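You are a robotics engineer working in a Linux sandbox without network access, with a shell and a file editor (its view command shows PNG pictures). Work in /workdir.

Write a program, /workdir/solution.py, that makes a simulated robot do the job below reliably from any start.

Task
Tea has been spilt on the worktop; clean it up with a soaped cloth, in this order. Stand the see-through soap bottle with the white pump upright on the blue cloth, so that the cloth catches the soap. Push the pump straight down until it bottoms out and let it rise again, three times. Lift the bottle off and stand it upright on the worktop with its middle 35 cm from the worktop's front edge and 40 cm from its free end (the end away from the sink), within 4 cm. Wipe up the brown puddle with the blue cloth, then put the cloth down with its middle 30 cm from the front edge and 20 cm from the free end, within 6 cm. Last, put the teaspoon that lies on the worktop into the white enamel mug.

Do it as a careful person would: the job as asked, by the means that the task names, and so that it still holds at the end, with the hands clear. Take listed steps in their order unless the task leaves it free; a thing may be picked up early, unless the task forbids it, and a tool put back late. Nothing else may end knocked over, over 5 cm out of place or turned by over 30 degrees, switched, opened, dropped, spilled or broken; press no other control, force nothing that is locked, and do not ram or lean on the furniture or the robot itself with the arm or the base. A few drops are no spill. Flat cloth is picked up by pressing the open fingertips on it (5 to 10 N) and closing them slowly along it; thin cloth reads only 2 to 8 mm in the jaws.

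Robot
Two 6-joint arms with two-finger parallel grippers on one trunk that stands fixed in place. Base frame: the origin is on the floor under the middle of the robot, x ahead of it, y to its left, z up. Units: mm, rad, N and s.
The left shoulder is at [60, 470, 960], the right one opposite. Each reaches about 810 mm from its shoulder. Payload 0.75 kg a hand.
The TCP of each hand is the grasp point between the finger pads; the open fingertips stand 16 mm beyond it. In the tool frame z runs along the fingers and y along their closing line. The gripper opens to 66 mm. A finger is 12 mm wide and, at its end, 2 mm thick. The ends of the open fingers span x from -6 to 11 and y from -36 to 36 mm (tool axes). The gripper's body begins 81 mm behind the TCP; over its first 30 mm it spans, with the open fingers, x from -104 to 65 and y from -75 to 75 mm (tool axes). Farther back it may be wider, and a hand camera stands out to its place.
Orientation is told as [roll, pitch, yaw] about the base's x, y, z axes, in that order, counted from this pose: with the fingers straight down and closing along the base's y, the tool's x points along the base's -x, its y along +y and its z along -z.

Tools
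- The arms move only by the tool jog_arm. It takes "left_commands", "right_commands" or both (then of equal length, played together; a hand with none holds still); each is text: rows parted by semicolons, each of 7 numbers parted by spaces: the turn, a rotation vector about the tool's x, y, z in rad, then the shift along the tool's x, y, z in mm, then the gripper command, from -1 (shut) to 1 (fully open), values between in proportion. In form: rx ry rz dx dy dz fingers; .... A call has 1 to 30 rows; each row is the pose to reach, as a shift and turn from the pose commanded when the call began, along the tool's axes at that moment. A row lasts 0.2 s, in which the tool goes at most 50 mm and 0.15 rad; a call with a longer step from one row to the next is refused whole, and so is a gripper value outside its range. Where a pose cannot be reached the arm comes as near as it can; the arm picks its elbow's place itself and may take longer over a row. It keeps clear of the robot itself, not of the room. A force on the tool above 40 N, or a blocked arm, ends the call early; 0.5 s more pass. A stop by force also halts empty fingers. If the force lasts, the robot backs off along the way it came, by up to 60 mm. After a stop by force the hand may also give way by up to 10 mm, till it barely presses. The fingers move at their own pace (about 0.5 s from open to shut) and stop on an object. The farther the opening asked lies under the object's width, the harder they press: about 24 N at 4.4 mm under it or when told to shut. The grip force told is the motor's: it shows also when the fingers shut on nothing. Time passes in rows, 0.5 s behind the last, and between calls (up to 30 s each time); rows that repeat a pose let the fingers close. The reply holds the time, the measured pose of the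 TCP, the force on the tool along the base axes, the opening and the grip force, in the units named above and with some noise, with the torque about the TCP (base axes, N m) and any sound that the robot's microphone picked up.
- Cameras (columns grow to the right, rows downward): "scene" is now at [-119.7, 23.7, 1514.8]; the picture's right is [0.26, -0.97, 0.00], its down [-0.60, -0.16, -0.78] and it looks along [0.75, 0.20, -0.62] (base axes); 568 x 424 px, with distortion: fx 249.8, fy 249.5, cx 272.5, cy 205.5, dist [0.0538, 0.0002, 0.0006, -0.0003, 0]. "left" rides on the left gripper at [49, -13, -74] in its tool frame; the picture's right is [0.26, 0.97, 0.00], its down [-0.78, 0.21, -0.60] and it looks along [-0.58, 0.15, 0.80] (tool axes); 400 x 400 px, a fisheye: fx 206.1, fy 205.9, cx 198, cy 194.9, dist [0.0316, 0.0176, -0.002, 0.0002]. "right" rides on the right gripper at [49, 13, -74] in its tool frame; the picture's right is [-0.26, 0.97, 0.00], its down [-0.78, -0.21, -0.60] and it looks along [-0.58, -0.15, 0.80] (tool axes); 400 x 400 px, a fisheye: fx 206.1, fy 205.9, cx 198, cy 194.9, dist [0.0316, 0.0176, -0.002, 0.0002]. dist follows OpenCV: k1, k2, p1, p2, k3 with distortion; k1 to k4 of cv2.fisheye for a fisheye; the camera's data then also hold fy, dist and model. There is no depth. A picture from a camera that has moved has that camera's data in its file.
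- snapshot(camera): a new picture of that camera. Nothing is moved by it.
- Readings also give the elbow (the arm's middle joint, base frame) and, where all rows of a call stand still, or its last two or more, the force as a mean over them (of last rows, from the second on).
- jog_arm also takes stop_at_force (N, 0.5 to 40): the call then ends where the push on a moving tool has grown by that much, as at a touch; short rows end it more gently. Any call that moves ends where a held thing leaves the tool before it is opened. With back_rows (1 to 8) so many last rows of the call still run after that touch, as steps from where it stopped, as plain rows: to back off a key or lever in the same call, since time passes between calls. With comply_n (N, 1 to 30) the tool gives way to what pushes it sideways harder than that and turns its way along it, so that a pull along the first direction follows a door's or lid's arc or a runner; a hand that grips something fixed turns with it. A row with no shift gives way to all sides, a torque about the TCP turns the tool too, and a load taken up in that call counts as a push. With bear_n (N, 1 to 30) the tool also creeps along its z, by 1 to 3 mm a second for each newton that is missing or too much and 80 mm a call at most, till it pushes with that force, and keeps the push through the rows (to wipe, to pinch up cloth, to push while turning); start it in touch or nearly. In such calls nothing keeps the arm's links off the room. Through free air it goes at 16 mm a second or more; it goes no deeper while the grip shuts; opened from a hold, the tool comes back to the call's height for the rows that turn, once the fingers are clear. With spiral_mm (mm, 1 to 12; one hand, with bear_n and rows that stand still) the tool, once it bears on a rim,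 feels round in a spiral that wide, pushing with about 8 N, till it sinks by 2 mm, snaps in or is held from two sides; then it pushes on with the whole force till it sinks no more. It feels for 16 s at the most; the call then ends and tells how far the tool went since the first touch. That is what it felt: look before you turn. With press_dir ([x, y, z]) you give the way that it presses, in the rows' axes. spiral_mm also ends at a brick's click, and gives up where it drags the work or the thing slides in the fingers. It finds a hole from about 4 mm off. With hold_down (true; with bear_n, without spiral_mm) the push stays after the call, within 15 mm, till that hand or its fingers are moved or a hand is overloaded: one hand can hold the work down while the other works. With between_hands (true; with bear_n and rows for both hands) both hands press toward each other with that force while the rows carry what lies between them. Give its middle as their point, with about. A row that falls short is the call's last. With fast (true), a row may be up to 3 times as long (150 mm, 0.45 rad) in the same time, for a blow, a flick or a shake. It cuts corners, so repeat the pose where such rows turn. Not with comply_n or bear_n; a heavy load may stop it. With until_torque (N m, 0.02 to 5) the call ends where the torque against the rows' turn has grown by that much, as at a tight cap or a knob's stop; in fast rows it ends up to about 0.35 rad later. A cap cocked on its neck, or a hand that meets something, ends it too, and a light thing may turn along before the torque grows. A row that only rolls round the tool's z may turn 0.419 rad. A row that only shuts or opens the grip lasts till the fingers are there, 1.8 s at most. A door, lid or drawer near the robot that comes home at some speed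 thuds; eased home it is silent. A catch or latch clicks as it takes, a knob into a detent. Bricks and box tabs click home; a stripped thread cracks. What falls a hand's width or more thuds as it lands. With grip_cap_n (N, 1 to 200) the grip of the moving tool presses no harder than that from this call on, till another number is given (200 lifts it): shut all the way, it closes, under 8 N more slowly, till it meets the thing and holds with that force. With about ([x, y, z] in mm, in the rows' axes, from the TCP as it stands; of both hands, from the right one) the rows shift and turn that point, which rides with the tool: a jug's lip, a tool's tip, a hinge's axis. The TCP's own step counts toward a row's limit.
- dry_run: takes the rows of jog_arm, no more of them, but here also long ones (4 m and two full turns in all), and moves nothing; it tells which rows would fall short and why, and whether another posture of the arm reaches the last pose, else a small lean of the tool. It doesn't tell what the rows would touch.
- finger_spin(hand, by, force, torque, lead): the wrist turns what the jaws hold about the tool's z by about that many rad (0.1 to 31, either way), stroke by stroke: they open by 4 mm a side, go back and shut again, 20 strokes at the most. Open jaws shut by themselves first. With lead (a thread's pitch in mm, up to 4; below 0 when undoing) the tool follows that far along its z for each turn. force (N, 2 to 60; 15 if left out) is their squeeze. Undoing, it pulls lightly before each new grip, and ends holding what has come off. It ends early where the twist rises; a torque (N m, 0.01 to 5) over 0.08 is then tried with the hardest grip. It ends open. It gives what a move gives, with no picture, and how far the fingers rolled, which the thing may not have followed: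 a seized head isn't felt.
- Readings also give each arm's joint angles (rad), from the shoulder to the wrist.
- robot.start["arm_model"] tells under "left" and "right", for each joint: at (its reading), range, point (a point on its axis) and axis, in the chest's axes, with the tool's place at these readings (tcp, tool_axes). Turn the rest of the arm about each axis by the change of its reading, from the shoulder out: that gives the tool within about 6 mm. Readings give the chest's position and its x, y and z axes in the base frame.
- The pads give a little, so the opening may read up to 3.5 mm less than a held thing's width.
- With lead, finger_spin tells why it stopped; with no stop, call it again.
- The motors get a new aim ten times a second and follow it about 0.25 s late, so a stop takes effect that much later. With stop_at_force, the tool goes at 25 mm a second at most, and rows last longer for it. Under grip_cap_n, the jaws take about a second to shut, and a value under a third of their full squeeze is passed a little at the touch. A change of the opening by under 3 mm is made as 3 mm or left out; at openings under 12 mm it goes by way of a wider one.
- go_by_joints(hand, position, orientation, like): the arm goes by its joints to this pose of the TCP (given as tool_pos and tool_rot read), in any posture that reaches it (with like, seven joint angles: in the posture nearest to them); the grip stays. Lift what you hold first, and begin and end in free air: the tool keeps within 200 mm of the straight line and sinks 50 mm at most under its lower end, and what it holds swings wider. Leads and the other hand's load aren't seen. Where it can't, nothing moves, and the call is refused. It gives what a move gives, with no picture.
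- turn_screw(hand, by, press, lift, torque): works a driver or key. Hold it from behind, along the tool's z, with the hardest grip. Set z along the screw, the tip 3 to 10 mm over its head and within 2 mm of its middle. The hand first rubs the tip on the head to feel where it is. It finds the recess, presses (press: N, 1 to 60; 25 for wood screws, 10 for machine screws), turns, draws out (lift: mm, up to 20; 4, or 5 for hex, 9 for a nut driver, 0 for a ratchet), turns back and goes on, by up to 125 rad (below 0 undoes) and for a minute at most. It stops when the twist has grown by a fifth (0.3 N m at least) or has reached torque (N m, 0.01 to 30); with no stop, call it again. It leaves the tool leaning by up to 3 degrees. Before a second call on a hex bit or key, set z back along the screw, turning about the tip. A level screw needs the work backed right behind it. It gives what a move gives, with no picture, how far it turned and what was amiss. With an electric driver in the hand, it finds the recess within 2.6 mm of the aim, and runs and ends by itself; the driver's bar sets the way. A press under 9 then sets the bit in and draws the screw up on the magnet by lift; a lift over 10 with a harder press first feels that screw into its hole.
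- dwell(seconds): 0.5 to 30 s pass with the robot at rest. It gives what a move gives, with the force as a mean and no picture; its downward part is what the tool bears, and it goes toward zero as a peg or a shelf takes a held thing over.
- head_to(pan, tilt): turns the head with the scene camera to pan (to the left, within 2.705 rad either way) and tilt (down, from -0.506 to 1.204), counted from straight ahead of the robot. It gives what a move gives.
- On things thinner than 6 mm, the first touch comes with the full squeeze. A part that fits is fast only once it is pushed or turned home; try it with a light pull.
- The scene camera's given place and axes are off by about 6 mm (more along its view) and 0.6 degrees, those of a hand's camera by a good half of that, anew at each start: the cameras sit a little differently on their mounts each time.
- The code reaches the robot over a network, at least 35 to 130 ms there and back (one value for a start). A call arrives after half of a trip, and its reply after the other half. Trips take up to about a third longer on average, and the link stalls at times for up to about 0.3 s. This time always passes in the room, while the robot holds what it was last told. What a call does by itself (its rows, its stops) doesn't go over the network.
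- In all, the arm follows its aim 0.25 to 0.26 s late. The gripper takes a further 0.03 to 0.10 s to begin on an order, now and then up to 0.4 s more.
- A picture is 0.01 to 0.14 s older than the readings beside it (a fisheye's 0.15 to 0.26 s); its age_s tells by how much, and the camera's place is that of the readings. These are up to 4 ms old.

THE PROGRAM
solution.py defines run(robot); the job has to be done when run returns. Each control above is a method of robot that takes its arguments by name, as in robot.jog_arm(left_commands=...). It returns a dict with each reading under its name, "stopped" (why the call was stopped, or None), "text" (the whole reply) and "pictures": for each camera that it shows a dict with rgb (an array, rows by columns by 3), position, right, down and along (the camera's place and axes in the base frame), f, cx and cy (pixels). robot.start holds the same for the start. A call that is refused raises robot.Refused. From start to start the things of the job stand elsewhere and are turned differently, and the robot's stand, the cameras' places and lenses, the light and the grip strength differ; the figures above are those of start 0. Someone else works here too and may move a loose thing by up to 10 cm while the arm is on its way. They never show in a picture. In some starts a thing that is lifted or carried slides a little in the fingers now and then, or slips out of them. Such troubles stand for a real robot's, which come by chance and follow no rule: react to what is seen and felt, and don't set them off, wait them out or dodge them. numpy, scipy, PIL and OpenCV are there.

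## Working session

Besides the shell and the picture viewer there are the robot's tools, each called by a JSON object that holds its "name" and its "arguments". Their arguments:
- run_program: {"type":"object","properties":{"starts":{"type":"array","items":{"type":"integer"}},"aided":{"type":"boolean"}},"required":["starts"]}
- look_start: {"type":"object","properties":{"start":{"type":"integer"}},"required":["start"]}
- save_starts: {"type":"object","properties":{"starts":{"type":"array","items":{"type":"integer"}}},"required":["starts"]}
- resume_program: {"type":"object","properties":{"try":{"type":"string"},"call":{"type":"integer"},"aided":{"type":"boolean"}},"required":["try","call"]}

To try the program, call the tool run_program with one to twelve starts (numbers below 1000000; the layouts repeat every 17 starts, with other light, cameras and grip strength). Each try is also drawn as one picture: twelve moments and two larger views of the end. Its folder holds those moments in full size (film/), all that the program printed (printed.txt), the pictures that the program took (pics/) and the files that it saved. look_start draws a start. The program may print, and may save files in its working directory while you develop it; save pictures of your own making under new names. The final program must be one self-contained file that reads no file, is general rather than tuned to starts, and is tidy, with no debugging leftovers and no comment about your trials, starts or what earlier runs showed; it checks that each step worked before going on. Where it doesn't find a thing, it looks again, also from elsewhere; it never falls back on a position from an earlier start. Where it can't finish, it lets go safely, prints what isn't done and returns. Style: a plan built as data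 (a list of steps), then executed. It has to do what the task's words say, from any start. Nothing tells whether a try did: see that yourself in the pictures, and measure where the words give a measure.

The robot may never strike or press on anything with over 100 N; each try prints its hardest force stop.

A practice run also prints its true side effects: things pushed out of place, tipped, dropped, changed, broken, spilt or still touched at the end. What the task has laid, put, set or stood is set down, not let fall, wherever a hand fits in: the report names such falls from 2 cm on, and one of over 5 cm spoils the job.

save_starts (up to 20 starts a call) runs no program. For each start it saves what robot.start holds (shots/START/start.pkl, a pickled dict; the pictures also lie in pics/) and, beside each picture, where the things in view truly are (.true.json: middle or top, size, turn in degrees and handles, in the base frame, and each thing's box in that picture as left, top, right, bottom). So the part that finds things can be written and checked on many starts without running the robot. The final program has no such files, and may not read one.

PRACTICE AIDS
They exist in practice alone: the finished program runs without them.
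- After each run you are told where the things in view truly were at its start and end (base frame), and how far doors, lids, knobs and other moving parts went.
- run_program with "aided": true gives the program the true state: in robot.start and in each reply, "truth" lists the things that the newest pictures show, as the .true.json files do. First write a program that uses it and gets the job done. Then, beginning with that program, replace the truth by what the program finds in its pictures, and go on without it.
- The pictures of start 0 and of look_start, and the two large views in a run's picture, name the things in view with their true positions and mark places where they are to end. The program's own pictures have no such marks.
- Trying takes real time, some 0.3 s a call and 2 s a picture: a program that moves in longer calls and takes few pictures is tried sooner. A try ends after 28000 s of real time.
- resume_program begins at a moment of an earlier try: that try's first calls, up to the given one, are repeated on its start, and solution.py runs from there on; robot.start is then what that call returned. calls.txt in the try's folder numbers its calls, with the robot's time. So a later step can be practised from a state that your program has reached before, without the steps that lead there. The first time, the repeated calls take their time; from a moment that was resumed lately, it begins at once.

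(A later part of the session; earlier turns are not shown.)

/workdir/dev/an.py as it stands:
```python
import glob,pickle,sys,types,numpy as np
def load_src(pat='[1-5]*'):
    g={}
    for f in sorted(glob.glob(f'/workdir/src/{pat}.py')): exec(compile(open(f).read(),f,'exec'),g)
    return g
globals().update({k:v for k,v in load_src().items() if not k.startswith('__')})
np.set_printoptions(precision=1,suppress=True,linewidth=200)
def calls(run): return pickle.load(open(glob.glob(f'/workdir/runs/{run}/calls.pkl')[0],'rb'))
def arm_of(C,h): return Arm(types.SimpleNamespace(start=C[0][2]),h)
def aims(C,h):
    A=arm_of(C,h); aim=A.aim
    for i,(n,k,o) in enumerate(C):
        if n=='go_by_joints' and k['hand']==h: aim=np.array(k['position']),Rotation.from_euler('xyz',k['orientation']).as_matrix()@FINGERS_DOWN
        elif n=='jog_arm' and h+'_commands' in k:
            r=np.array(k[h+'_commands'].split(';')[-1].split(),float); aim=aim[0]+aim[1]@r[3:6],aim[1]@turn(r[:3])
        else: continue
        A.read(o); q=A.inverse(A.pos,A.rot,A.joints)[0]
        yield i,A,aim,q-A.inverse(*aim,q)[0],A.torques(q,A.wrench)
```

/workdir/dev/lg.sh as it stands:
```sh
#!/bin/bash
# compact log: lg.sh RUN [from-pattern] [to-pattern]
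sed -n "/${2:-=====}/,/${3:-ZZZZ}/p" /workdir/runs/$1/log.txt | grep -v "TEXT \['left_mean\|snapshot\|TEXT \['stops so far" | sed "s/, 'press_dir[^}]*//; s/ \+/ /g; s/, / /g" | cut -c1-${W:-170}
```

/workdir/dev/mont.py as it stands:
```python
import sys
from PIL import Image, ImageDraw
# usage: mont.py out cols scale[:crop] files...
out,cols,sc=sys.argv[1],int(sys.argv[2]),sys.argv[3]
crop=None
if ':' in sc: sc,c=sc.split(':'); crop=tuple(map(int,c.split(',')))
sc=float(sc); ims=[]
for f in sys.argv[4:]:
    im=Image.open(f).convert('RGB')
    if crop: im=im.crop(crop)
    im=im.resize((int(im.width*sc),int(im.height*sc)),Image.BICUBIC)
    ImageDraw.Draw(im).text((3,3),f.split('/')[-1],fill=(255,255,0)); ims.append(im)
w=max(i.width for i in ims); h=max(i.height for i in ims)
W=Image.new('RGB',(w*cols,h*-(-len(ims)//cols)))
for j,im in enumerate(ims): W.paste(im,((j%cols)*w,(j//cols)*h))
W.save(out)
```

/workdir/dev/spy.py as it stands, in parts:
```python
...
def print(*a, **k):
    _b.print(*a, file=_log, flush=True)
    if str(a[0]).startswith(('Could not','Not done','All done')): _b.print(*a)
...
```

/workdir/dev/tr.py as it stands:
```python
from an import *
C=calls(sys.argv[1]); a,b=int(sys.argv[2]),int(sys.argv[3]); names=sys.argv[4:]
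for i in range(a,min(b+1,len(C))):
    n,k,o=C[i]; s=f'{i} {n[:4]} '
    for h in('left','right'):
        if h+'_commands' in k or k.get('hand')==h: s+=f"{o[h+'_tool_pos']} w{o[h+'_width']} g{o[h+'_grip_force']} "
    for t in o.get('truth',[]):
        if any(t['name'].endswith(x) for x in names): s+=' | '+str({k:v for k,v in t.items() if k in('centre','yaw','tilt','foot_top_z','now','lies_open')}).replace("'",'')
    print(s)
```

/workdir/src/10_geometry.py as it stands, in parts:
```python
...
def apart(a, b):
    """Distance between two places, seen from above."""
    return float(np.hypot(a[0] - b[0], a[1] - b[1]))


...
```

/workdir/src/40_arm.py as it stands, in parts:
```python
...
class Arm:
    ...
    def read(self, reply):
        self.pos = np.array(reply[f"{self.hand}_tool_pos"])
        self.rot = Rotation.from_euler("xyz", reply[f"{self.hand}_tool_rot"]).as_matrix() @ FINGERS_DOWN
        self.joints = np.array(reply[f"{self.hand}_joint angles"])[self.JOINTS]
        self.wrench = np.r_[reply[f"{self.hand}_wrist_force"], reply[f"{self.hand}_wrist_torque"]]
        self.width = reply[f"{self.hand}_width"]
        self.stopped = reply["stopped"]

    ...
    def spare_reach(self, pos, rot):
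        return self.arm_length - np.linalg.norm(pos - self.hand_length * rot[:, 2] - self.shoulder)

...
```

{"name": "run_program", "arguments": {"starts": [0,1,2,4], "aided": true}}

```text
start 0: the program ran to its end; ended at 493 s after 353 calls; force stops 0; side effects: none; picture: runs/012_start0/film.png
truly, at the start (base frame, mm): soap pump bottle middle [450.0, 20.0, 991.0], turned 90.0 degrees; microfibre cloth middle [446.0, 241.0, 913.0], its own corners [[589.0, 115.0, 913.0], [575.0, 374.0, 913.0], [312.0, 363.0, 913.0], [327.0, 104.0, 914.0]], 100% lying open; soap pump middle [441.0, 20.0, 1104.0], slid to -0.0 (shut 0.0, open 13.0); left sink unit worktop top [588.0, 93.0, 910.0], turned -90.0 degrees; teaspoon middle [398.0, -171.0, 917.0], turned 123.0 degrees; enamel mug middle [631.0, -70.0, 950.0], turned 7.0 degrees
truly, at the end (base frame, mm): soap pump bottle middle [635.0, 73.0, 991.0], turned 103.0 degrees; microfibre cloth middle [569.0, 253.0, 924.0], its own corners [[550.0, 123.0, 913.0], [613.0, 293.0, 912.0], [496.0, 371.0, 913.0], [482.0, 182.0, 914.0]], 42% lying open; soap pump middle [626.0, 71.0, 1104.0], slid to -0.0 (shut 0.0, open 13.0); left sink unit worktop top [588.0, 93.0, 910.0], turned -90.0 degrees; teaspoon middle [441.0, -226.0, 917.0], turned 124.0 degrees; enamel mug middle [631.0, -70.0, 950.0], turned 7.0 degrees
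truly, parts that move: soap pump slides from 0 (shut) to 13 (open) mm: -0 at the start, -0 to 13 on the way, -0 at the end; glass cleaner trigger turns from 0 (shut) to 20 (open) degrees: -0 at the start, -0 to -0 on the way, -0 at the end; sink unit cupboard door turns from 0 (shut) to 94 (open) degrees: 0 at the start, 0 to 0 on the way, 0 at the end; tap spout turns from 0 (shut) to 60 (open) degrees: 0 at the start, 0 to 0 on the way, 0 at the end
Could not put the spoon into the mug: the right arm cannot reach there
Could not put the spoon into the mug: the right arm cannot reach there
Could not put the spoon into the mug: the spoon is not in view
Could not put the spoon into the mug: the right arm cannot reach there
Could not put the spoon into the mug: the right arm cannot reach there
Not done: put the spoon into the mug; see that the bottle is still at its place; see that the cloth is still at its place

start 1: the program ran to its end; ended at 263 s after 155 calls; force stops 0; side effects: none; picture: runs/012_start1/film.png
truly, at the start (base frame, mm): soap pump bottle middle [450.0, 20.0, 991.0], turned 90.0 degrees; microfibre cloth middle [446.0, 241.0, 913.0], its own corners [[589.0, 115.0, 913.0], [575.0, 374.0, 913.0], [312.0, 363.0, 913.0], [327.0, 104.0, 914.0]], 100% lying open; soap pump middle [441.0, 20.0, 1104.0], slid to -0.0 (shut 0.0, open 13.0); left sink unit worktop top [588.0, 93.0, 910.0], turned -90.0 degrees; teaspoon middle [450.0, -59.0, 917.0], turned 176.0 degrees; enamel mug middle [549.0, -190.0, 950.0], turned 130.0 degrees
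truly, at the end (base frame, mm): soap pump bottle middle [619.0, 71.0, 991.0], turned 104.0 degrees; microfibre cloth middle [558.0, 258.0, 923.0], its own corners [[524.0, 129.0, 913.0], [598.0, 357.0, 913.0], [479.0, 360.0, 913.0], [456.0, 189.0, 914.0]], 44% lying open; soap pump middle [611.0, 69.0, 1104.0], slid to -0.0 (shut 0.0, open 13.0); left sink unit worktop top [588.0, 93.0, 910.0], turned -90.0 degrees; teaspoon middle [577.0, -193.0, 969.0], turned -164.0 degrees; enamel mug middle [550.0, -190.0, 950.0], turned 130.0 degrees
truly, parts that move: soap pump slides from 0 (shut) to 13 (open) mm: -0 at the start, -0 to 13 on the way, -0 at the end; glass cleaner trigger turns from 0 (shut) to 20 (open) degrees: -0 at the start, -0 to -0 on the way, -0 at the end; sink unit cupboard door turns from 0 (shut) to 94 (open) degrees: 0 at the start, 0 to 0 on the way, 0 at the end; tap spout turns from 0 (shut) to 60 (open) degrees: 0 at the start, 0 to 0 on the way, 0 at the end
All done.

start 2: the program ran to its end; ended at 398 s after 262 calls; force stops 2, the hardest at 40 N; side effects: none; picture: runs/012_start2/film.png
truly, at the start (base frame, mm): soap pump bottle middle [450.0, 20.0, 991.0], turned 90.0 degrees; microfibre cloth middle [446.0, 241.0, 913.0], its own corners [[589.0, 115.0, 913.0], [575.0, 374.0, 913.0], [312.0, 363.0, 913.0], [327.0, 104.0, 914.0]], 100% lying open; soap pump middle [441.0, 20.0, 1104.0], slid to -0.0 (shut 0.0, open 13.0); left sink unit worktop top [588.0, 93.0, 910.0], turned -90.0 degrees; teaspoon middle [347.0, -149.0, 917.0], turned 4.0 degrees; enamel mug middle [549.0, -175.0, 950.0], turned -106.0 degrees
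truly, at the end (base frame, mm): soap pump bottle middle [627.0, 73.0, 991.0], turned 103.0 degrees; microfibre cloth middle [564.0, 252.0, 924.0], its own corners [[542.0, 129.0, 913.0], [607.0, 299.0, 912.0], [513.0, 373.0, 913.0], [463.0, 196.0, 914.0]], 42% lying open; soap pump middle [619.0, 70.0, 1104.0], slid to -0.0 (shut 0.0, open 13.0); left sink unit worktop top [588.0, 93.0, 910.0], turned -90.0 degrees; teaspoon middle [363.0, -76.0, 917.0], turned 17.0 degrees; enamel mug middle [549.0, -175.0, 950.0], turned -106.0 degrees
truly, parts that move: soap pump slides from 0 (shut) to 13 (open) mm: -0 at the start, -0 to 13 on the way, -0 at the end; glass cleaner trigger turns from 0 (shut) to 20 (open) degrees: -0 at the start, -0 to -0 on the way, -0 at the end; sink unit cupboard door turns from 0 (shut) to 94 (open) degrees: 0 at the start, 0 to 0 on the way, 0 at the end
Could not put the spoon into the mug: stopped in row 1 (right hand): the force on the tool passed its limit at 40 N (the readings are from after the stop); the commanded pose is now the measured one
Could not put the spoon into the mug: stopped in row 1 (right hand): the force on the tool passed its limit at 40 N (the readings are from after the stop); the commanded pose is now the measured one
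Could not put the spoon into the mug: the right arm cannot reach there
Could not put the spoon into the mug: the spoon is not in view
Could not put the spoon into the mug: the right arm cannot reach there
Not done: put the spoon into the mug; see that the bottle is still at its place; see that the cloth is still at its place

start 4: the program ran to its end; ended at 190 s after 124 calls; force stops 2, the hardest at 40 N; side effects: cloth was laid on the spill, not wiped over it; picture: runs/012_start4/film.png
truly, at the start (base frame, mm): soap pump bottle middle [450.0, 20.0, 991.0], turned 90.0 degrees; microfibre cloth middle [446.0, 241.0, 913.0], its own corners [[589.0, 115.0, 913.0], [575.0, 374.0, 913.0], [312.0, 363.0, 913.0], [327.0, 104.0, 914.0]], 100% lying open; soap pump middle [441.0, 20.0, 1104.0], slid to -0.0 (shut 0.0, open 13.0); left sink unit worktop top [588.0, 93.0, 910.0], turned -90.0 degrees; teaspoon middle [357.0, -6.0, 917.0], turned -78.0 degrees; enamel mug middle [532.0, -116.0, 950.0], turned 108.0 degrees
truly, at the end (base frame, mm): soap pump bottle middle [587.0, 100.0, 991.0], turned 50.0 degrees; microfibre cloth middle [429.0, 332.0, 913.0], its own corners [[527.0, 171.0, 913.0], [590.0, 422.0, 913.0], [335.0, 487.0, 912.0], [277.0, 233.0, 914.0]], 100% lying open; soap pump middle [580.0, 106.0, 1104.0], slid to -0.0 (shut 0.0, open 13.0); left sink unit worktop top [588.0, 93.0, 910.0], turned -90.0 degrees; teaspoon middle [357.0, -6.0, 917.0], turned -78.0 degrees; enamel mug middle [532.0, -116.0, 950.0], turned 108.0 degrees
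truly, parts that move: soap pump slides from 0 (shut) to 13 (open) mm: -0 at the start, -0 to 13 on the way, -0 at the end; glass cleaner trigger turns from 0 (shut) to 20 (open) degrees: -0 at the start, -0 to -0 on the way, -0 at the end
Could not stand the bottle at its place: stopped in row 4 (left hand): the force on the tool passed its limit at 40 N (the readings are from after the stop); the commanded pose is now the measured one
Could not stand the bottle at its place: the left arm did not get where it was sent
Could not stand the bottle at its place: the left arm cannot reach there
Could not stand the bottle at its place: the left arm cannot reach there
Could not stand the bottle at its place: the left arm cannot reach there
Not done: stand the bottle at its place; wipe up the puddle; put the cloth down at its place; put the spoon into the mug; see that the bottle is still at its place; see that the cloth is still at its place
```

```bash
cd /workdir && cat > dev/sm.sh <<'E'
#!/bin/bash
# summary of a run: sm.sh RUN [from] [to]
sed -n "/${2:-=====}/,/${3:-ZZZZ}/p" /workdir/runs/$1/log.txt | grep -v "TEXT\|  #\|miss\|^edge" | sed "s/ \+/ /g; s/\[ /[/g; s/\.\([0-9]\)[0-9]*\([] ]\)/.\1\2/g" | cut -c1-${W:-130}
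E
chmod +x dev/sm.sh; dev/sm.sh 012_start4 | head -90
```

```text
===== look over the worktop
corner [281.0 467.8 910. ] tea [677.9 232.5 910. ] 871
===== stand the bottle on the cloth
bottle score 0.2 [455.0 19.3 1114. ]
on cloth -90 -88 nozzle 180
bottle score 0.2 [457.0 21.3 1114. ]
camera [3. 3.3 0.1] 0.66
bottle fit [458.4 23.8 1078.8] [-3. 3. 186.] 0.43
 in hand [5.0 -0.3 158.9]
bottle fit [457.2 25.5 1076.9] [-2. 3. 190.] 0.43
 in hand [-1.1 -0.3 81.6 ]
bottle fit [456.5 26.2 1075.4] [-2. 3. 189.] 0.44
 in hand [-1.0 -1.2 33.7]
bottle fit [455.7 25.7 1074.6] [-2. 3. 184.] 0.45
 in hand [-1. 1.6 -0.9]
scene error [-1.2 4.4 0. ]
bottle fit [452.0 28.8 1085.2] [1. 3. 172.] 0.23
 grip [-25.5 2.1 1.0] clear 11
bottle fit [467.4 102.3 1109.6 ] [-2. 2. 180.] 0.24
 grip [-25.0 1.9 2.7] clear 35
bottle fit [474.1 183.2 1109.1] [-1. 4. 185.] 0.24
 grip [-25.6 1.9 0.5 ] clear 34
bottle fit [486.9 255.0 1108.6] [-5. -1. 200.] 0.21
 grip [-25.4 1.2 5.2] clear 34
bottle score 0.3 [423.0 361.3 1114. ]
on cloth 109 63 nozzle 198
===== push the pump three times
bottle score 0.3 [423.0 361.3 1114. ]
on cloth 109 63 nozzle 198
bottle score 0.3 [423.0 361.3 1114. ]
bottle fit [413.3 359.2 1077.0] [-1. -1. 205.] 0.39
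bottle fit [413.2 360.0 1076.3] [-2. -1. 206.] 0.36
PUSH off [-3.8 2.3 -2.8] force 19 tip [408.4 363.7 1104.4]
bottle fit [415.2 358.7 1076.5] [-3. -3. 205.] 0.33
PUSH off [2.6 -3.5 -3.3] force 19 tip [415.8 357.3 1104.1]
bottle fit [414.6 359.2 1077.8] [-2. -1. 206.] 0.35
PUSH off [-0.3 2.9 -4.8] force 19 tip [413.1 363.4 1103.9]
===== stand the bottle at its place
bottle score 0.3 [427.0 361.3 1114. ]
BOTTLE off [-206.0 291.7]
bottle score 0.3 [427.0 361.3 1114. ]
bottle fit [423.7 369.7 1084.8] [-4. 1. 210.] 0.39
 in hand [11.5 -1.0 150.3]
bottle fit [423.9 366.2 1082.6] [-10. -2. 211.] 0.36
 in hand [-1.8 -0.0 87.5]
bottle fit [422.6 368.7 1078.7 ] [-7. 0. 208.] 0.36
 in hand [-3.4 -1.4 31.0]
bottle fit [422.1 368.6 1079.1] [-3. 1. 206.] 0.4
 in hand [-1.4 0.7 0.2]
scene error [-4.8 7.2 0. ]
bottle fit [424.7 369.9 1110.1] [-2. 1. 218.] 0.45
 grip [-2.1 0.1 -0.2] clear 31
bottle fit [471.9 297.5 1118.0] [-2. 1. 210.] 0.45
 grip [-2.1 0.1 -0.2] clear 39
bottle fit [524.8 220.7 1113.8] [-2. 2. 208.] 0.43
 grip [-2.5 0.1 -0.3 ] clear 35
bottle fit [575.9 150.9 1114.9] [-2. 1. 203.] 0.46
 grip [-2.2 0.3 -0.1] clear 36
bottle fit [629.0 76.6 1112.9] [-2. 2. 197.] 0.43
 grip [-2.2 0.1 -0.7] clear 34
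Could not stand the bottle at its place: stopped in row 4 (left hand): the force on the tool passed its limit at 40 N (the reading
bottle score 0.6 [525.0 213.3 1114. ]
BOTTLE off [-108.0 143.7]
bottle score 0.6 [525.0 213.3 1114. ]
bottle fit [511.2 220.2 1062.9] [-1. 3. 145.] 0.41
 in hand [-8.6 -15.7 157.4]
bottle fit [510.2 220.3 1066.1] [-1. 1. 141.] 0.37
 in hand [6.5 -1.7 80.7]
bottle fit [510.8 220.6 1067.1] [-2. 3. 146.] 0.39
 in hand [-1.1 0.6 33.9]
bottle fit [510.6 220.4 1068.2] [-2. 3. 148.] 0.43
 in hand [0.5 1.8 0.3]
scene error [-14.3 7.0 -0. ]
bottle fit [510.3 221.2 1101.3] [-3. 2. 149.] 0.42
 grip [0.9 -0.4 -0.1] clear 33
bottle fit [559.8 149.0 1106.6] [-3. 2. 145.] 0.41
 grip [0.5 -0.6 -0.2] clear 38
Could not stand the bottle at its place: the left arm did not get where it was sent
bottle score 0.5 [593.0 97.3 1114. ]
BOTTLE off [-40.0 27.7]
bottle score 0.5 [593.0 97.3 1114. ]
Could not stand the bottle at its place: the left arm cannot reach there
bottle score 0.5 [593.0 97.3 1114. ]
BOTTLE off [-40.0 27.7]
bottle score 0.5 [593.0 97.3 1114. ]
Could not stand the bottle at its place: the left arm cannot reach there
bottle score 0.5 [593.0 97.3 1114. ]
BOTTLE off [-40.0 27.7]
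bottle score 0.5 [593.0 97.3 1114. ]
Could not stand the bottle at its place: the left arm cannot reach there
```

View /workdir/runs/012_start4/film.png

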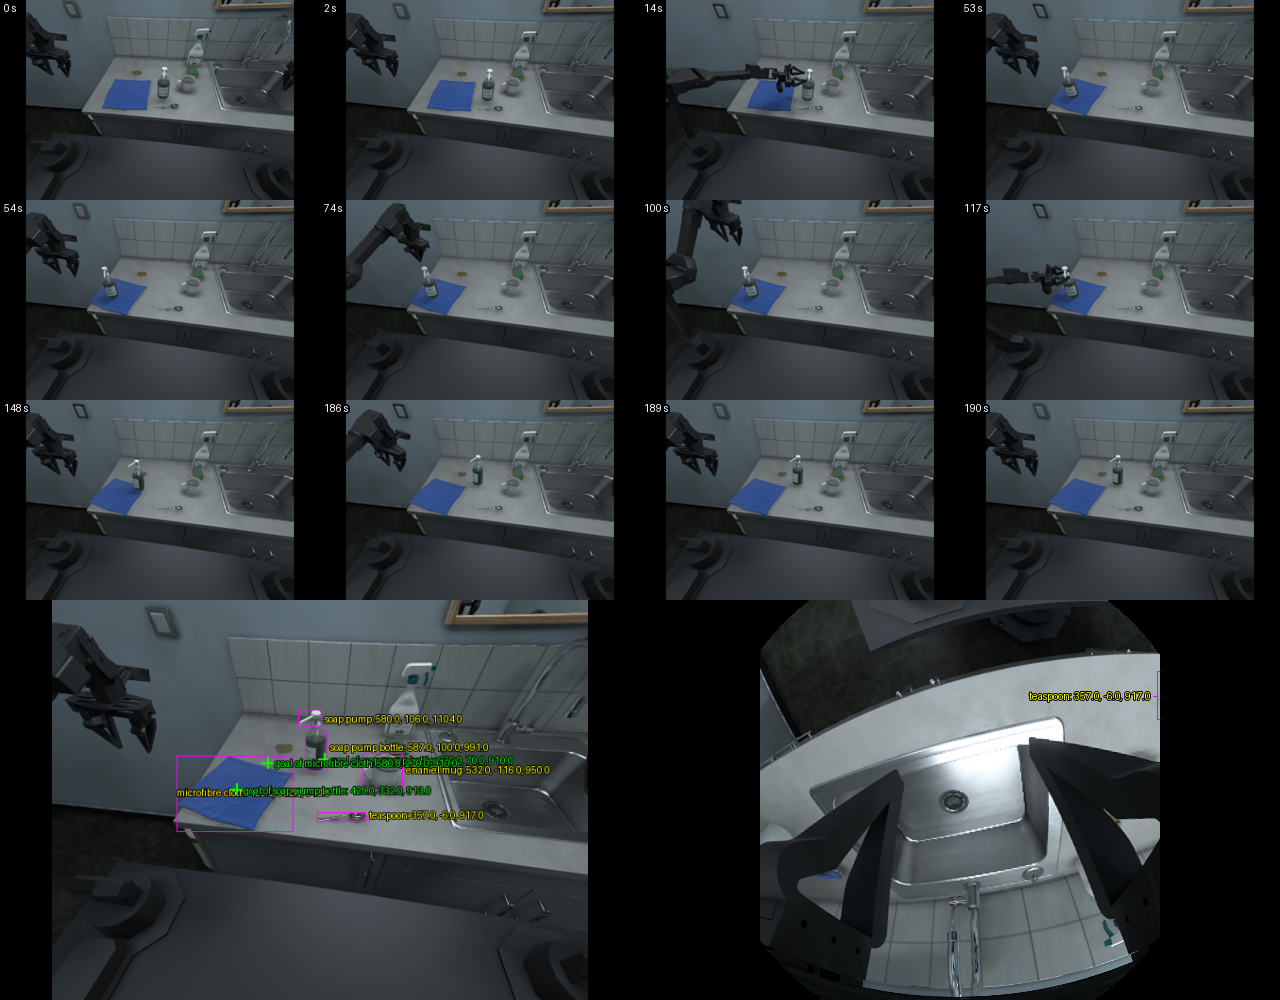

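```bash
cd /workdir/dev && python tr.py 012_start4 19 42 bottle cloth | sed 's/foot_top_z/f/; s/centre//g; s/lies_open/o/; s/\.0//g' | cut -c1-190; cd ..; W=150 dev/lg.sh 012_start4 "629.0" "Could not" | head; grep -B14 -m1 "did not get where" runs/012_start4/log.txt | grep "  #\|TEXT" | cut -c1-250
```

```text
19 jog_ [457.1, 25.8, 1129.1] w24.4 g25.9  | {: [424, 23, 1027], yaw: 97, tilt: 13, f: [939, 1115]} | {: [446, 241, 913], o: 1}
20 jog_ [471, 101.9, 1131.6] w24.4 g26.1  | {: [437, 95, 1030], yaw: 103, tilt: 15, f: [942, 1118]} | {: [446, 241, 913], o: 1}
21 snap  | {: [437, 95, 1030], yaw: 103, tilt: 15, f: [942, 1118]} | {: [446, 241, 913], o: 1}
22 jog_ [478.9, 181.4, 1131.3] w24.4 g25.8  | {: [446, 170, 1029], yaw: 110, tilt: 14, f: [942, 1117]} | {: [446, 241, 913], o: 1}
23 snap  | {: [446, 170, 1029], yaw: 110, tilt: 14, f: [942, 1117]} | {: [446, 241, 913], o: 1}
24 jog_ [488.4, 257.1, 1131.6] w24.4 g25.9  | {: [458, 241, 1030], yaw: 118, tilt: 14, f: [942, 1117]} | {: [446, 241, 913], o: 1}
25 snap  | {: [458, 241, 1030], yaw: 118, tilt: 14, f: [942, 1117]} | {: [446, 241, 913], o: 1}
26 jog_ [483.9, 259.9, 1110] w24.4 g26  | {: [453, 244, 1008], yaw: 118, tilt: 14, f: [921, 1096]} | {: [446, 241, 913], o: 1}
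27 jog_ [483, 260.3, 1106.7] w24.4 g25.4  | {: [452, 244, 1005], yaw: 118, tilt: 14, f: [918, 1093]} | {: [446, 241, 913], o: 1}
28 jog_ [483.6, 260.1, 1105.4] w24.4 g25.9  | {: [453, 244, 1004], yaw: 118, tilt: 14, f: [916, 1091]} | {: [446, 241, 913], o: 1}
29 jog_ [483.2, 260.7, 1101.9] w24.4 g26  | {: [453, 244, 1000], yaw: 118, tilt: 14, f: [913, 1088]} | {: [446, 241, 913], o: 1}
30 jog_ [483.2, 260.5, 1100.6] w24.4 g26.1  | {: [453, 243, 999], yaw: 118, tilt: 14, f: [912, 1086]} | {: [446, 241, 913], o: 1}
31 jog_ [483.3, 260.4, 1099.6] w24.4 g26.3  | {: [453, 243, 998], yaw: 118, tilt: 14, f: [911, 1085]} | {: [446, 241, 913], o: 1}
32 jog_ [482.4, 260.1, 1099.5] w24.4 g26.6  | {: [452, 243, 998], yaw: 118, tilt: 14, f: [911, 1085]} | {: [446, 241, 913], o: 1}
33 jog_ [482.3, 259.6, 1098.7] w47.7 g0  | {: [449, 240, 997], yaw: 119, tilt: 10, f: [911, 1083]} | {: [447, 242, 913], o: 1}
34 jog_ [476.3, 254.6, 1095.5] w47.7 g0.8  | {: [447, 237, 996], yaw: 124, tilt: 7, f: [911, 1081]} | {: [447, 242, 913], o: 1}
35 jog_ [475.5, 253.5, 1093.6] w65.9 g0  | {: [444, 234, 995], yaw: 126, tilt: 4, f: [911, 1078]} | {: [447, 242, 913], o: 1}
36 jog_ [423.4, 321.7, 1094.7] w65.9 g0.1  | {: [403, 289, 997], yaw: 129, tilt: 12, f: [908, 1087]} | {: [420, 275, 913], o: 1}
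37 jog_ [304.5, 472, 1156.4] w65.9 g0  | {: [415, 363, 995], yaw: 113, tilt: 0, f: [914, 1076]} | {: [429, 332, 913], o: 1}
38 snap  | {: [415, 363, 995], yaw: 113, tilt: 0, f: [914, 1076]} | {: [429, 332, 913], o: 1}
39 snap  | {: [415, 363, 995], yaw: 113, tilt: 0, f: [914, 1076]} | {: [429, 332, 913], o: 1}
40 snap  | {: [415, 363, 995], yaw: 113, tilt: 0, f: [914, 1076]} | {: [429, 332, 913], o: 1}
41 snap  | {: [415, 363, 995], yaw: 113, tilt: 0, f: [914, 1076]} | {: [429, 332, 913], o: 1}
42 snap  | {: [415, 363, 995], yaw: 113, tilt: 0, f: [914, 1076]} | {: [429, 332, 913], o: 1}
bottle fit [ 629.04 76.63 1112.97] [ -2. 2. 197.] 0.43
 grip [-2.21 0.12 -0.72] clear 34
 #90 t136.7 L jog5 [631.2 75.3 1087.9] F [-30.4 10.3 -8.7] w 28.1 stopped in row 4 (left hand): the force on the tool passed its limit at 40 N (the re
Could not stand the bottle at its place: stopped in row 4 (left hand): the force on the tool passed its limit at 40 N (the readings are from after the
  #108 t168.6 L jog5 [509.8, 220.3, 1097.5] F [-0.4, 0.4, -13.6] w 28.9   
     TEXT ['left_mean force: [0.67, -0.45, -13.58]', 'right_mean force: [-0.13, -0.13, 0.04]', 'stops so far: 1, the hardest at 40 N']
  #109 snapshot {'camera': 'left'}
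  #110 t171.8 L jog9 [559.6, 148.1, 1103.1] F [-15.3, 19.7, -9.2] w 28.9   
     TEXT ['left_mean force: [-14.81, 20.13, -8.99]', 'right_mean force: [-0.11, 0.13, 0.1]', 'stops so far: 1, the hardest at 40 N']
  #111 snapshot {'camera': 'left'}
  #112 t175.1 L jog9 [591.1, 108.7, 1081.7] F [-6.6, 5.4, -3.9] w 28.9   
     TEXT ['left_mean force: [-9.05, 10.06, -4.4]', 'right_mean force: [0.23, 0.1, 0.05]', 'stops so far: 1, the hardest at 40 N']
```

```bash
cd /workdir/dev && python tr.py 012_start4 13 18 bottle pump | sed 's/foot_top_z/f/; s/centre//g; s/lies_open/o/; s/\.0//g' | cut -c1-190;  python tr.py 012_start4 19 37 pump | sed 's/foot_top_z/f/; s/centre//g; s/lies_open/o/; s/\.0//g' | cut -c1-190 | sed -n '1p;6p;14,19p'; ls ../runs/012_start4/pics | grep left.png | head -12 | tr '\n' ' '; cd ../runs/012_start4/pics; python /workdir/dev/mont.py /workdir/dev/z.png 3 1.3 $(ls *_left.png | sed -n '4,9p')
```

```text
13 snap  | {: [450, 20, 991], yaw: 90, tilt: 0, f: [910, 1072]} | {: [441, 20, 1104], now: -0}
14 jog_ [457.4, 25.7, 1072.4] w65.9 g0  | {: [450, 20, 991], yaw: 90, tilt: 0, f: [910, 1072]} | {: [441, 20, 1104], now: -0}
15 snap  | {: [450, 20, 991], yaw: 90, tilt: 0, f: [910, 1072]} | {: [441, 20, 1104], now: -0}
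16 jog_ [457, 24.3, 1072.3] w27.8 g26.4  | {: [450, 20, 991], yaw: 90, tilt: 0, f: [910, 1072]} | {: [442, 19, 1104], now: -0}
17 jog_ [455.9, 26.4, 1107.4] w24.4 g26.1  | {: [422, 24, 1005], yaw: 97, tilt: 14, f: [917, 1093]} | {: [440, 22, 1117], now: -0}
18 snap  | {: [422, 24, 1005], yaw: 97, tilt: 14, f: [917, 1093]} | {: [440, 23, 1117], now: -0}
19 jog_ [457.1, 25.8, 1129.1] w24.4 g25.9  | {: [442, 22, 1139], now: -0}
24 jog_ [488.4, 257.1, 1131.6] w24.4 g25.9  | {: [475, 248, 1142], now: -0}
32 jog_ [482.4, 260.1, 1099.5] w24.4 g26.6  | {: [468, 251, 1110], now: -0}
33 jog_ [482.3, 259.6, 1098.7] w47.7 g0  | {: [459, 244, 1110], now: -0}
34 jog_ [476.3, 254.6, 1095.5] w47.7 g0.8  | {: [452, 239, 1109], now: -0}
35 jog_ [475.5, 253.5, 1093.6] w65.9 g0  | {: [443, 233, 1108], now: 0.4}
36 jog_ [423.4, 321.7, 1094.7] w65.9 g0.1  | {: [389, 307, 1108], now: -0}
37 jog_ [304.5, 472, 1156.4] w65.9 g0  | {: [407, 360, 1108], now: -0}
000_left.png 010_left.png 012_left.png 015_left.png 017_left.png 021_left.png 024_left.png 027_left.png 029_left.png 052_left.png 054_left.png 063_left.png 
```

View /workdir/dev/z.png

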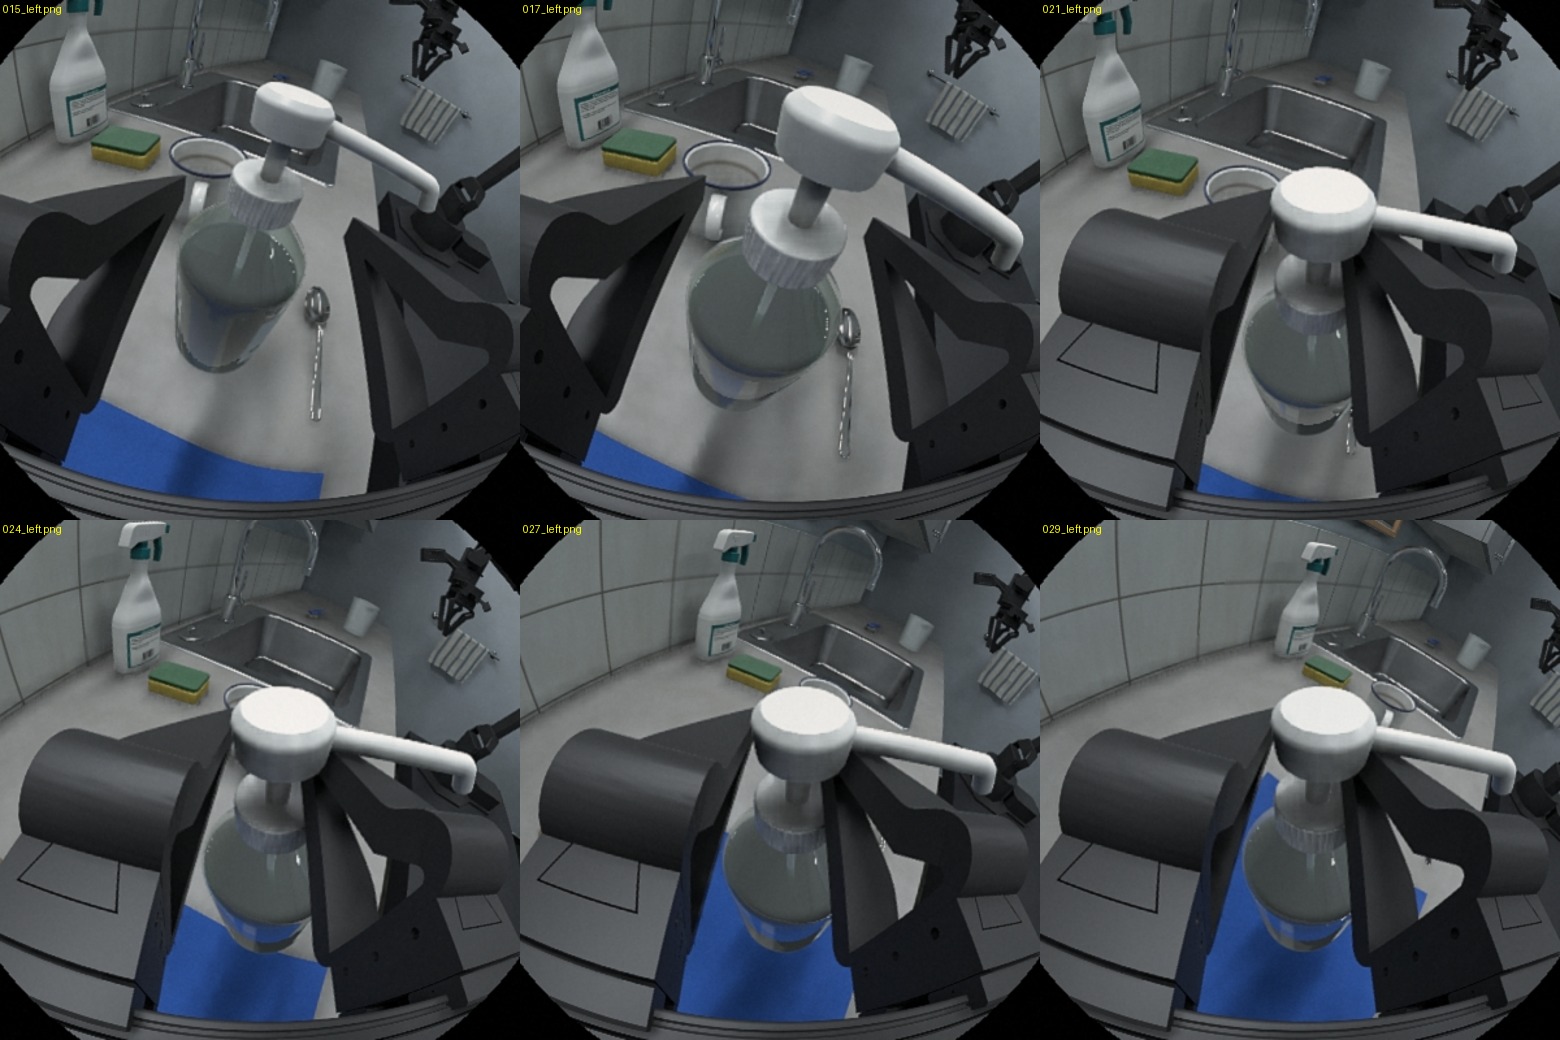

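```bash
cd /workdir; for s in 0 1 2; do echo "--- $s"; dev/sm.sh 012_start$s | grep "grip\|PUSH\|BOTTLE\|TEA\|CLOTH\|blue\|on cloth\|scene error" | tr '\n' ';' | sed 's/clear//g; s/force 19//g'; echo; done; dev/sm.sh 012_start0 "put the spoon" | head -40
```

```text
--- 0
on cloth -88 -88 nozzle 183;scene error [-7.6 -8.5 -0. ]; grip [0.3 -0.0 0.4]  37; grip [0.4 0.1 0.4]  34; grip [0.3 -0.0 1.6]  34; grip [0.7 -0.1 0.7]  35;on cloth 101 106 nozzle 203;on cloth 102 106 nozzle 203;PUSH off [-4.0 0.9 -1.9] force 23 tip [471.0 255.6 1103.5 ];PUSH off [2.0 -2.8 -4.2]  tip [474.2 250.6 1103.8];PUSH off [-1.7 3.3 -0.4]  tip [475.9 257.2 1103.7];BOTTLE off [-150.1 181.2];scene error [-5.7 -10.0 0. ]; grip [0.6 -0.5 -2.6]  35; grip [0.3 -0.6 -2.4]  36; grip [0.1 -0.1 -1.3]  35; grip [-0.1 0.3 -0.6 ]  34;BOTTLE off [5.8 7.2];TEA left 893 hidden 0.7323187108325873;blue 0.8 0.0 129.2127394180966;TEA left 0 hidden 0.0;CLOTH off [-11.0 -11.7];
--- 1
on cloth -92 -89 nozzle 180;scene error [-3.9 -7.6 -0. ]; grip [1.9 0.1 -0.1]  36; grip [1.6 -0.4 -0.5]  35; grip [1.9 -1.0 -1.7]  36; grip [1.8 -1.0 -1.3]  34;on cloth 93 120 nozzle 206;on cloth 92 119 nozzle 201;PUSH off [-4.3 1.4 -3.4]  tip [473.5 254.7 1106.6];PUSH off [1.7 -0.2 -1.6 ]  tip [483.4 251.3 1106.1];PUSH off [-0.6 1.4 0.1]  tip [483.1 252.7 1106.6];BOTTLE off [-134.0 181.7];scene error [-11.7 -15.1 -0. ]; grip [-3.0 -0.2 -3.8]  35; grip [-2.9 0.2 -3.8 ]  37; grip [-2.8 -0.2 -4.4]  34; grip [-2.7 -0.5 -4.4]  34;BOTTLE off [-6.0 -4.2];TEA left 925 hidden 0.7372954349698536;blue 0.8 0.0 132.5151693830452;TEA left 0 hidden 0.0;CLOTH off [-23.2 -7.9];BOTTLE off [-6.0 -4.2];CLOTH off [-23.3 -8.0];
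--- 2
on cloth -91 -88 nozzle 180;scene error [5.0 -12.4 -0. ]; grip [0.1 0.3 -0.6 ]  35; grip [-0.1 0.7 -0.1]  36; grip [-0.0 0.3 -0.0]  33; grip [0.0 0.2 0.2]  35;on cloth 98 112 nozzle 198;on cloth 98 112 nozzle 198;PUSH off [-1.3 4.6 -0.1] force 23 tip [476.1 262. 1102.9];PUSH off [-1.9 -0.4 -5.6] force 23 tip [469.8 257.9 1102.8];PUSH off [3.0 0.5 0.5]  tip [483.6 257.8 1103.0];BOTTLE off [-146.0 179.7];scene error [1.3 -13.1 0. ]; grip [0.3 0.3 0.7]  35; grip [0.0 0.0 1.0]  37; grip [0.1 0.4 0.5]  35; grip [0.2 0.5 -0.1]  34;BOTTLE off [-8.0 1.7];TEA left 854 hidden 0.7493087557603687;blue 0.8 0.0 131.9284914018618;TEA left 0 hidden 0.0;CLOTH off [-14.7 -12.5];
===== put the spoon into the mug
mug score 0.5 [623.9 -67.4 989. ]
bottle score 0.3 [637.9 78.5 1114. ]
spoon score 0.7 [401.9 -169.4 917. ] 125
leans [0.3 -0. ] 120
camera [-2.0 -0.6 -1.8] 0.61
spoon score 0.6 [401.9 -178.4 917. ] 121
spoon score 0.6 [402.9 -180.4 917. ] 123
Could not put the spoon into the mug: the right arm cannot reach there
mug score 0.5 [623.9 -67.4 989. ]
bottle score 0.3 [637.9 78.5 1114. ]
spoon score 0.7 [405.9 -175.4 917. ] 123
leans [0.3 -0. ] 120
spoon score 0.6 [404.9 -184.4 917. ] 121
spoon score 0.6 [404.9 -185.4 917. ] 123
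Could not put the spoon into the mug: the right arm cannot reach there
mug score 0.5 [623.9 -67.4 989. ]
bottle score 0.3 [637.9 78.5 1114. ]
spoon score 0.7 [401.9 -175.4 917. ] 125
leans [0.3 -0. ] 120
spoon score 0.7 [401.9 -183.4 917. ] 124
spoon score 0.3 [407.9 -169.4 917. ] 298
Could not put the spoon into the mug: the spoon is not in view
mug score 0.5 [621.9 -67.4 989. ]
bottle score 0.3 [637.9 78.5 1114. ]
spoon score 0.7 [447.9 -219.4 917. ] 125
leans [0.3 -0. ] 120
spoon score 0.6 [446.9 -227.4 917. ] 123
spoon score 0.6 [447.9 -230.4 917. ] 124
Could not put the spoon into the mug: the right arm cannot reach there
mug score 0.5 [623.9 -67.4 989. ]
bottle score 0.3 [637.9 78.5 1114. ]
spoon score 0.7 [447.9 -223.4 917. ] 125
leans [0.3 -0. ] 120
spoon score 0.6 [443.9 -230.4 917. ] 124
spoon score 0.6 [445.9 -232.4 917. ] 124
Could not put the spoon into the mug: the right arm cannot reach there
Not done: put the spoon into the mug; see that the bottle is still at its place; see that the cloth is still at its place
```

```bash
cd /workdir; W=140 dev/lg.sh 012_start2 "put the spoon" | grep -v miss | head -36; dev/sm.sh 012_start1 "put the spoon"
```

```text
===== put the spoon into the mug
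mug score 0.8 [ 546.48 -149.29 989. ]
bottle score 0.3 [ 616.48 84.71 1114. ]
spoon score 0.74 [ 346.48 -137.29 917. ] 2
leans [ 0.3 -0. ] 120
 #129 t219.4 R jog17 [314.7 -138.3 1033.3] F [-3.7 -5.8 -0.3] w 66.0 
camera [ 0.32 3.77 -0.38] 0.78
spoon score 0.82 [ 349.48 -161.29 917. ] 5
 #131 t223.8 R jog9 [318.1 -163.2 962.9] F [3.4 7.0 5.5] w 66.0 
spoon score 0.8 [ 348.48 -159.29 917. ] 5
 #133 t227.0 R jog5 [316.6 -161.5 939.8] F [1.9 2.6 6.2] w 32.0 
 #134 t228.0 R jog2 [316.7 -160.7 936.9] F [1.9 2.5 7.4] w 32.0 
 #135 t229.0 R jog2 [316.3 -161.4 933.9] F [2.5 2.5 6.5] w 32.0 
 #136 t229.9 R jog2 [316.6 -161.1 929.9] F [1.9 1.1 6.0] w 32.0 
 #137 t230.9 R jog2 [316.5 -161.1 927.5] F [1.9 2.7 7.2] w 32.0 
 #138 t231.8 R jog2 [316.6 -160.9 927.0] F [1.0 2.5 15.6] w 32.5 
 #139 t232.6 R jog3 [316.9 -161.6 926.2] F [-0.6 -0.2 -3.3] w 9.8 stopped in row 1 (right hand): the force on the tool passed its limit at 4
Could not put the spoon into the mug: stopped in row 1 (right hand): the force on the tool passed its limit at 40 N (the readings are from a
 #140 t234.0 R jog3 [316.3 -161.1 927.7] F [-0.6 -0.1 0.6] w 66.0 
 #141 t236.0 R jog7 [289.0 -162.9 1045.6] F [0.4 -1.9 -9.1] w 66.0 
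 #142 t239.9 R jog17 [301.5 -471.0 1157.9] F [-0.7 0.7 -9.8] w 66.0 
mug score 0.8 [ 546.48 -149.29 989. ]
bottle score 0.29 [ 616.48 84.71 1114. ]
spoon score 0.73 [ 346.48 -137.29 917. ] 3
leans [ 0.3 -0. ] 120
 #146 t245.8 R jog17 [313.6 -140.6 1030.4] F [-1.4 -2.6 2.0] w 66.0 
spoon score 0.82 [ 351.48 -162.29 917. ] 3
 #148 t249.9 R jog9 [321.1 -163.0 963.8] F [1.8 4.2 6.9] w 66.0 
spoon score 0.79 [ 349.48 -160.29 917. ] 5
 #150 t253.2 R jog5 [317.1 -163.0 938.8] F [1.7 3.0 6.9] w 32.0 
 #151 t254.2 R jog2 [317.2 -163.0 936.0] F [2.4 2.3 7.1] w 32.0 
 #152 t255.1 R jog2 [316.9 -162.4 932.8] F [2.3 2.5 6.8] w 32.0 
 #153 t256.1 R jog2 [317.1 -161.5 929.1] F [0.4 1.4 5.8] w 32.0 
 #154 t257.0 R jog2 [317.1 -162.0 926.9] F [1.3 3.9 9.8] w 32.1 
 #155 t258.0 R jog2 [317.2 -161.7 926.8] F [-0.4 1.9 17.5] w 32.6 
 #156 t258.8 R jog3 [317.0 -161.1 926.8] F [-0.8 -1.2 -3.0] w 18.9 stopped in row 1 (right hand): the force on the tool passed its limit at 
===== put the spoon into the mug
mug score 0.7 [562.1 -193.3 989. ]
bottle score 0.3 [624.1 84.6 1114. ]
spoon score 0.8 [448.1 -47.3 917. ] 178
leans [-0.2 -0. ] 109
camera [-1.0 -1.2 -0.3] 0.77
spoon score 0.7 [449.1 -57.3 917. ] 173
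spoon score 0.5 [457.1 -59.3 917. ] 174
mug score 0.7 [553.1 -203.3 989. ]
choice [8.3 83.0] 67 tip [-90.3 0. -14.6] w 6.7
===== see that the bottle is still at its place
bottle score 0.3 [624.1 84.6 1114. ]
BOTTLE off [-6.0 -4.2]
===== see that the cloth is still at its place
CLOTH off [-23.3 -8.0]
All done.
```

```bash
cd /workdir/dev && python tr.py 012_start4 88 99 bottle | sed 's/foot_top_z/f/; s/centre//g; s/lies_open/o/; s/\.0//g' | cut -c1-190; python - <<'E'
from an import *
C=calls('012_start4'); A=arm_of(C,'left'); np.set_printoptions(precision=2)
print(A.limits.T)
for i in (14,24,78,80,82,84,86,88,90,91,92,93,94,95,96,97):
    n,k,o=C[i]
    if n=='jog_arm': A.read(o); print(i,A.pos,A.joints,A.wrench,round(A.spare_reach(A.pos,A.rot)),o['stopped'] and 'STOP', k['left_commands'].split(';')[-1])
print(C[90][2]['text'][:900])
C=calls('012_start0')
last=None
for i,(n,k,o) in enumerate(C):
    for t in o.get('truth',[]):
        if t['name']=='teaspoon' and t['centre'][2]<920 and (last is None or apart(last,t['centre'])>15): print(i,n,o['t'],t['centre'],t['yaw'],o.get('right_tool_pos'),o.get('right_width')); last=t['centre']
E
```

```text
88 jog_ [629.2, 76, 1112.1] w28.1 g26.2  | {: [625, 69, 1027], yaw: 95, tilt: 1, f: [946, 1109]}
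89 snap  | {: [625, 69, 1027], yaw: 95, tilt: 1, f: [946, 1109]}
90 jog_ [631.2, 75.3, 1087.9] w28.1 g26.5  | {: [626, 70, 1003], yaw: 95, tilt: 2, f: [921, 1086]}
91 jog_ [633.4, 75.7, 1088.2] w28.1 g25.7  | {: [629, 69, 1003], yaw: 95, tilt: 1, f: [922, 1085]}
92 jog_ [633.3, 75.6, 1087.7] w28.1 g26.3  | {: [629, 69, 1003], yaw: 95, tilt: 1, f: [921, 1085]}
93 jog_ [632.3, 75.5, 1093.3] w65.9 g0  | {: [629, 70, 991], yaw: 95, tilt: 0, f: [910, 1072]}
94 jog_ [614.5, 165.1, 1106.3] w65.9 g0  | {: [585, 139, 996], yaw: 67, tilt: 12, f: [908, 1084]}
95 jog_ [298.1, 471.1, 1159.9] w65.9 g0  | {: [509, 214, 995], yaw: 58, tilt: 2, f: [912, 1077]}
96 snap  | {: [509, 214, 995], yaw: 58, tilt: 2, f: [912, 1077]}
97 snap  | {: [509, 214, 995], yaw: 58, tilt: 2, f: [912, 1077]}
98 jog_ [422.6, 188.5, 1107.3] w65.9 g0.1  | {: [509, 214, 995], yaw: 58, tilt: 2, f: [912, 1077]}
99 jog_ [396.3, 118.5, 1101.5] w65.9 g0.1  | {: [509, 214, 995], yaw: 58, tilt: 2, f: [912, 1077]}
[[-3.05 -1.82  0.03 -3.05 -1.83 -3.05]
 [ 3.05  1.22  3.11  3.05  2.2   3.05]]
14 [ 457.4   25.7 1072.4] [0.64 0.32 1.64 1.77 0.65 1.23] [-13.2   11.7   -1.3   -0.2    0.08  -0.22] 151 None  0.0013 -0.0165 0.0149 -2.5211 -0.3457 33.6665 1.0000
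24 [ 488.4  257.1 1131.6] [ 0.18 -0.1   1.98  1.63  0.72  1.37] [15.8  -5.7  -3.9   0.05 -0.13  0.33] 226 None  0.1420 -0.0034 -0.0183 -10.9125 -45.5199 -58.6167 -1.0000
80 [ 424.8  369.9 1109.3] [-0.27 -0.14  2.19  1.57  1.34  1.18] [  0.5    2.3  -14.4   -0.29  -0.09  -0.2 ] 276 None  -0.0015 0.0083 0.0380 46.7732 7.7776 -5.2840 -1.0000
82 [ 472.1  297.4 1117.2] [-0.04  0.03  1.97  1.62  1.24  1.21] [-15.7    1.7   -6.3    0.05  -0.02  -0.36] 222 None  -0.1194 0.0131 -0.0188 8.6471 -11.9111 89.5911 -1.0000
84 [ 525.1  220.5 1113.3] [0.14 0.26 1.67 1.63 1.15 1.3 ] [-18.3    3.2   -6.6   -0.27  -0.02  -0.25] 156 None  -0.0951 -0.0126 0.0017 4.3253 -20.6445 88.8754 -1.0000
86 [ 576.2  150.9 1114.2] [0.26 0.5  1.27 1.57 1.1  1.45] [-21.9    6.9   -8.2   -0.15   0.02   0.03] 86 None  -0.0643 0.0002 0.0076 11.3711 -28.9156 81.3422 -1.0000
88 [ 629.2   76.  1112.1] [0.35 0.95 0.48 1.39 1.1  1.86] [-33.6   11.1   -9.7   -0.19  -0.02   0.25] 6 None  -0.0641 -0.0008 -0.0014 9.6462 -30.7255 81.7387 -1.0000
90 [ 631.2   75.3 1087.9] [0.35 0.95 0.55 1.4  1.09 1.8 ] [-30.4   10.3   -8.7   -0.2   -0.03   0.26] 9 STOP  0.0100 0.0249 0.0306 3.7348 4.5706 -3.5055 -1.0000
91 [ 633.4   75.7 1088.2] [0.35 0.95 0.55 1.41 1.08 1.78] [ 29.7  -10.2   -2.9    0.19  -0.04  -0.19] 9 None  0.0078 0.0289 0.0332 20.5255 4.4525 -4.4306 -1.0000
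92 [ 633.3   75.6 1087.7] [0.35 0.95 0.55 1.41 1.08 1.78] [ 31.5  -11.    -1.7    0.21   0.02  -0.21] 9 None  0.0000 0.0000 0.0000 -2.9887 -0.1171 0.2320 -1.0000
93 [ 632.3   75.5 1093.3] [0.35 0.94 0.55 1.43 1.08 1.77] [22.1  -8.6  -1.5   0.01 -0.02 -0.28] 10 None  0.0000 0.0000 0.0000 0.0000 0.0000 0.0000 1.0000
94 [ 614.5  165.1 1106.3] [0.2  0.7  0.97 1.52 1.22 1.55] [31.2  -8.3  -3.1   0.18 -0.17  0.31] 45 None  -0.0070 0.0074 0.0184 9.3029 3.1868 -92.7632 1.0000
95 [ 298.1  471.1 1159.9] [-0.02 -0.34  1.58  0.02  1.9  -0.01] [12.9  -1.6   8.5  -0.12 -0.26 -0.02] 140 None  -1.2636 -1.1076 1.3581 3.1071 263.7329 -347.5230 1.0000
t: 136.7
left_tool_pos: [631.2, 75.3, 1087.9]
left_tool_rot: [0.637, 1.43, 2.36]
left_wrist_force: [-30.4, 10.3, -8.7]
left_wrist_torque: [-0.2, -0.03, 0.26]
left_width: 28.1
left_grip_force: 26.5
left_joint angles: [0.351, 0.946, 0.0, 0.546, 1.401, 1.087, 1.803]
left_elbow: [320.9, 373.9, 1087.1]
right_tool_pos: [300.1, -469.9, 1157.8]
right_tool_rot: [0.002, 0.012, 0.003]
right_wrist_force: [-0.2, -0.3, 0.3]
right_wrist_torque: [0.01, -0.02, -0.01]
right_width: 65.9
right_grip_force: 0.0
right_joint angles: [-0.002, -0.335, 0.0, 1.585, 0.002, 1.904, -0.005]
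right_elbow: [18.2, -470.0, 1262.9]
left joints allow a turn about the tool's z of: [4.887, -1.222]
chest position: [0.1, 0.3, 960.1]
chest axes: [[1.0, 0.0, -0.0001], [0.0, 1.0, 0.0], [0.0001, 0.0, 1.0]]
head pan, tilt: [0.15, 0.799]
stops so far: 1, the hardest at 40 N
stopped in row 4 (left hand): the force on the tool passed its
0 start 0.0 [398.0, -171.0, 917.0] 123.0 [300.5, -470.2, 1158.6] 65.9
228 jog_arm 341.4 [444.0, -221.0, 917.0] 124.0 [418.2, -210.6, 961.5] 65.9
```

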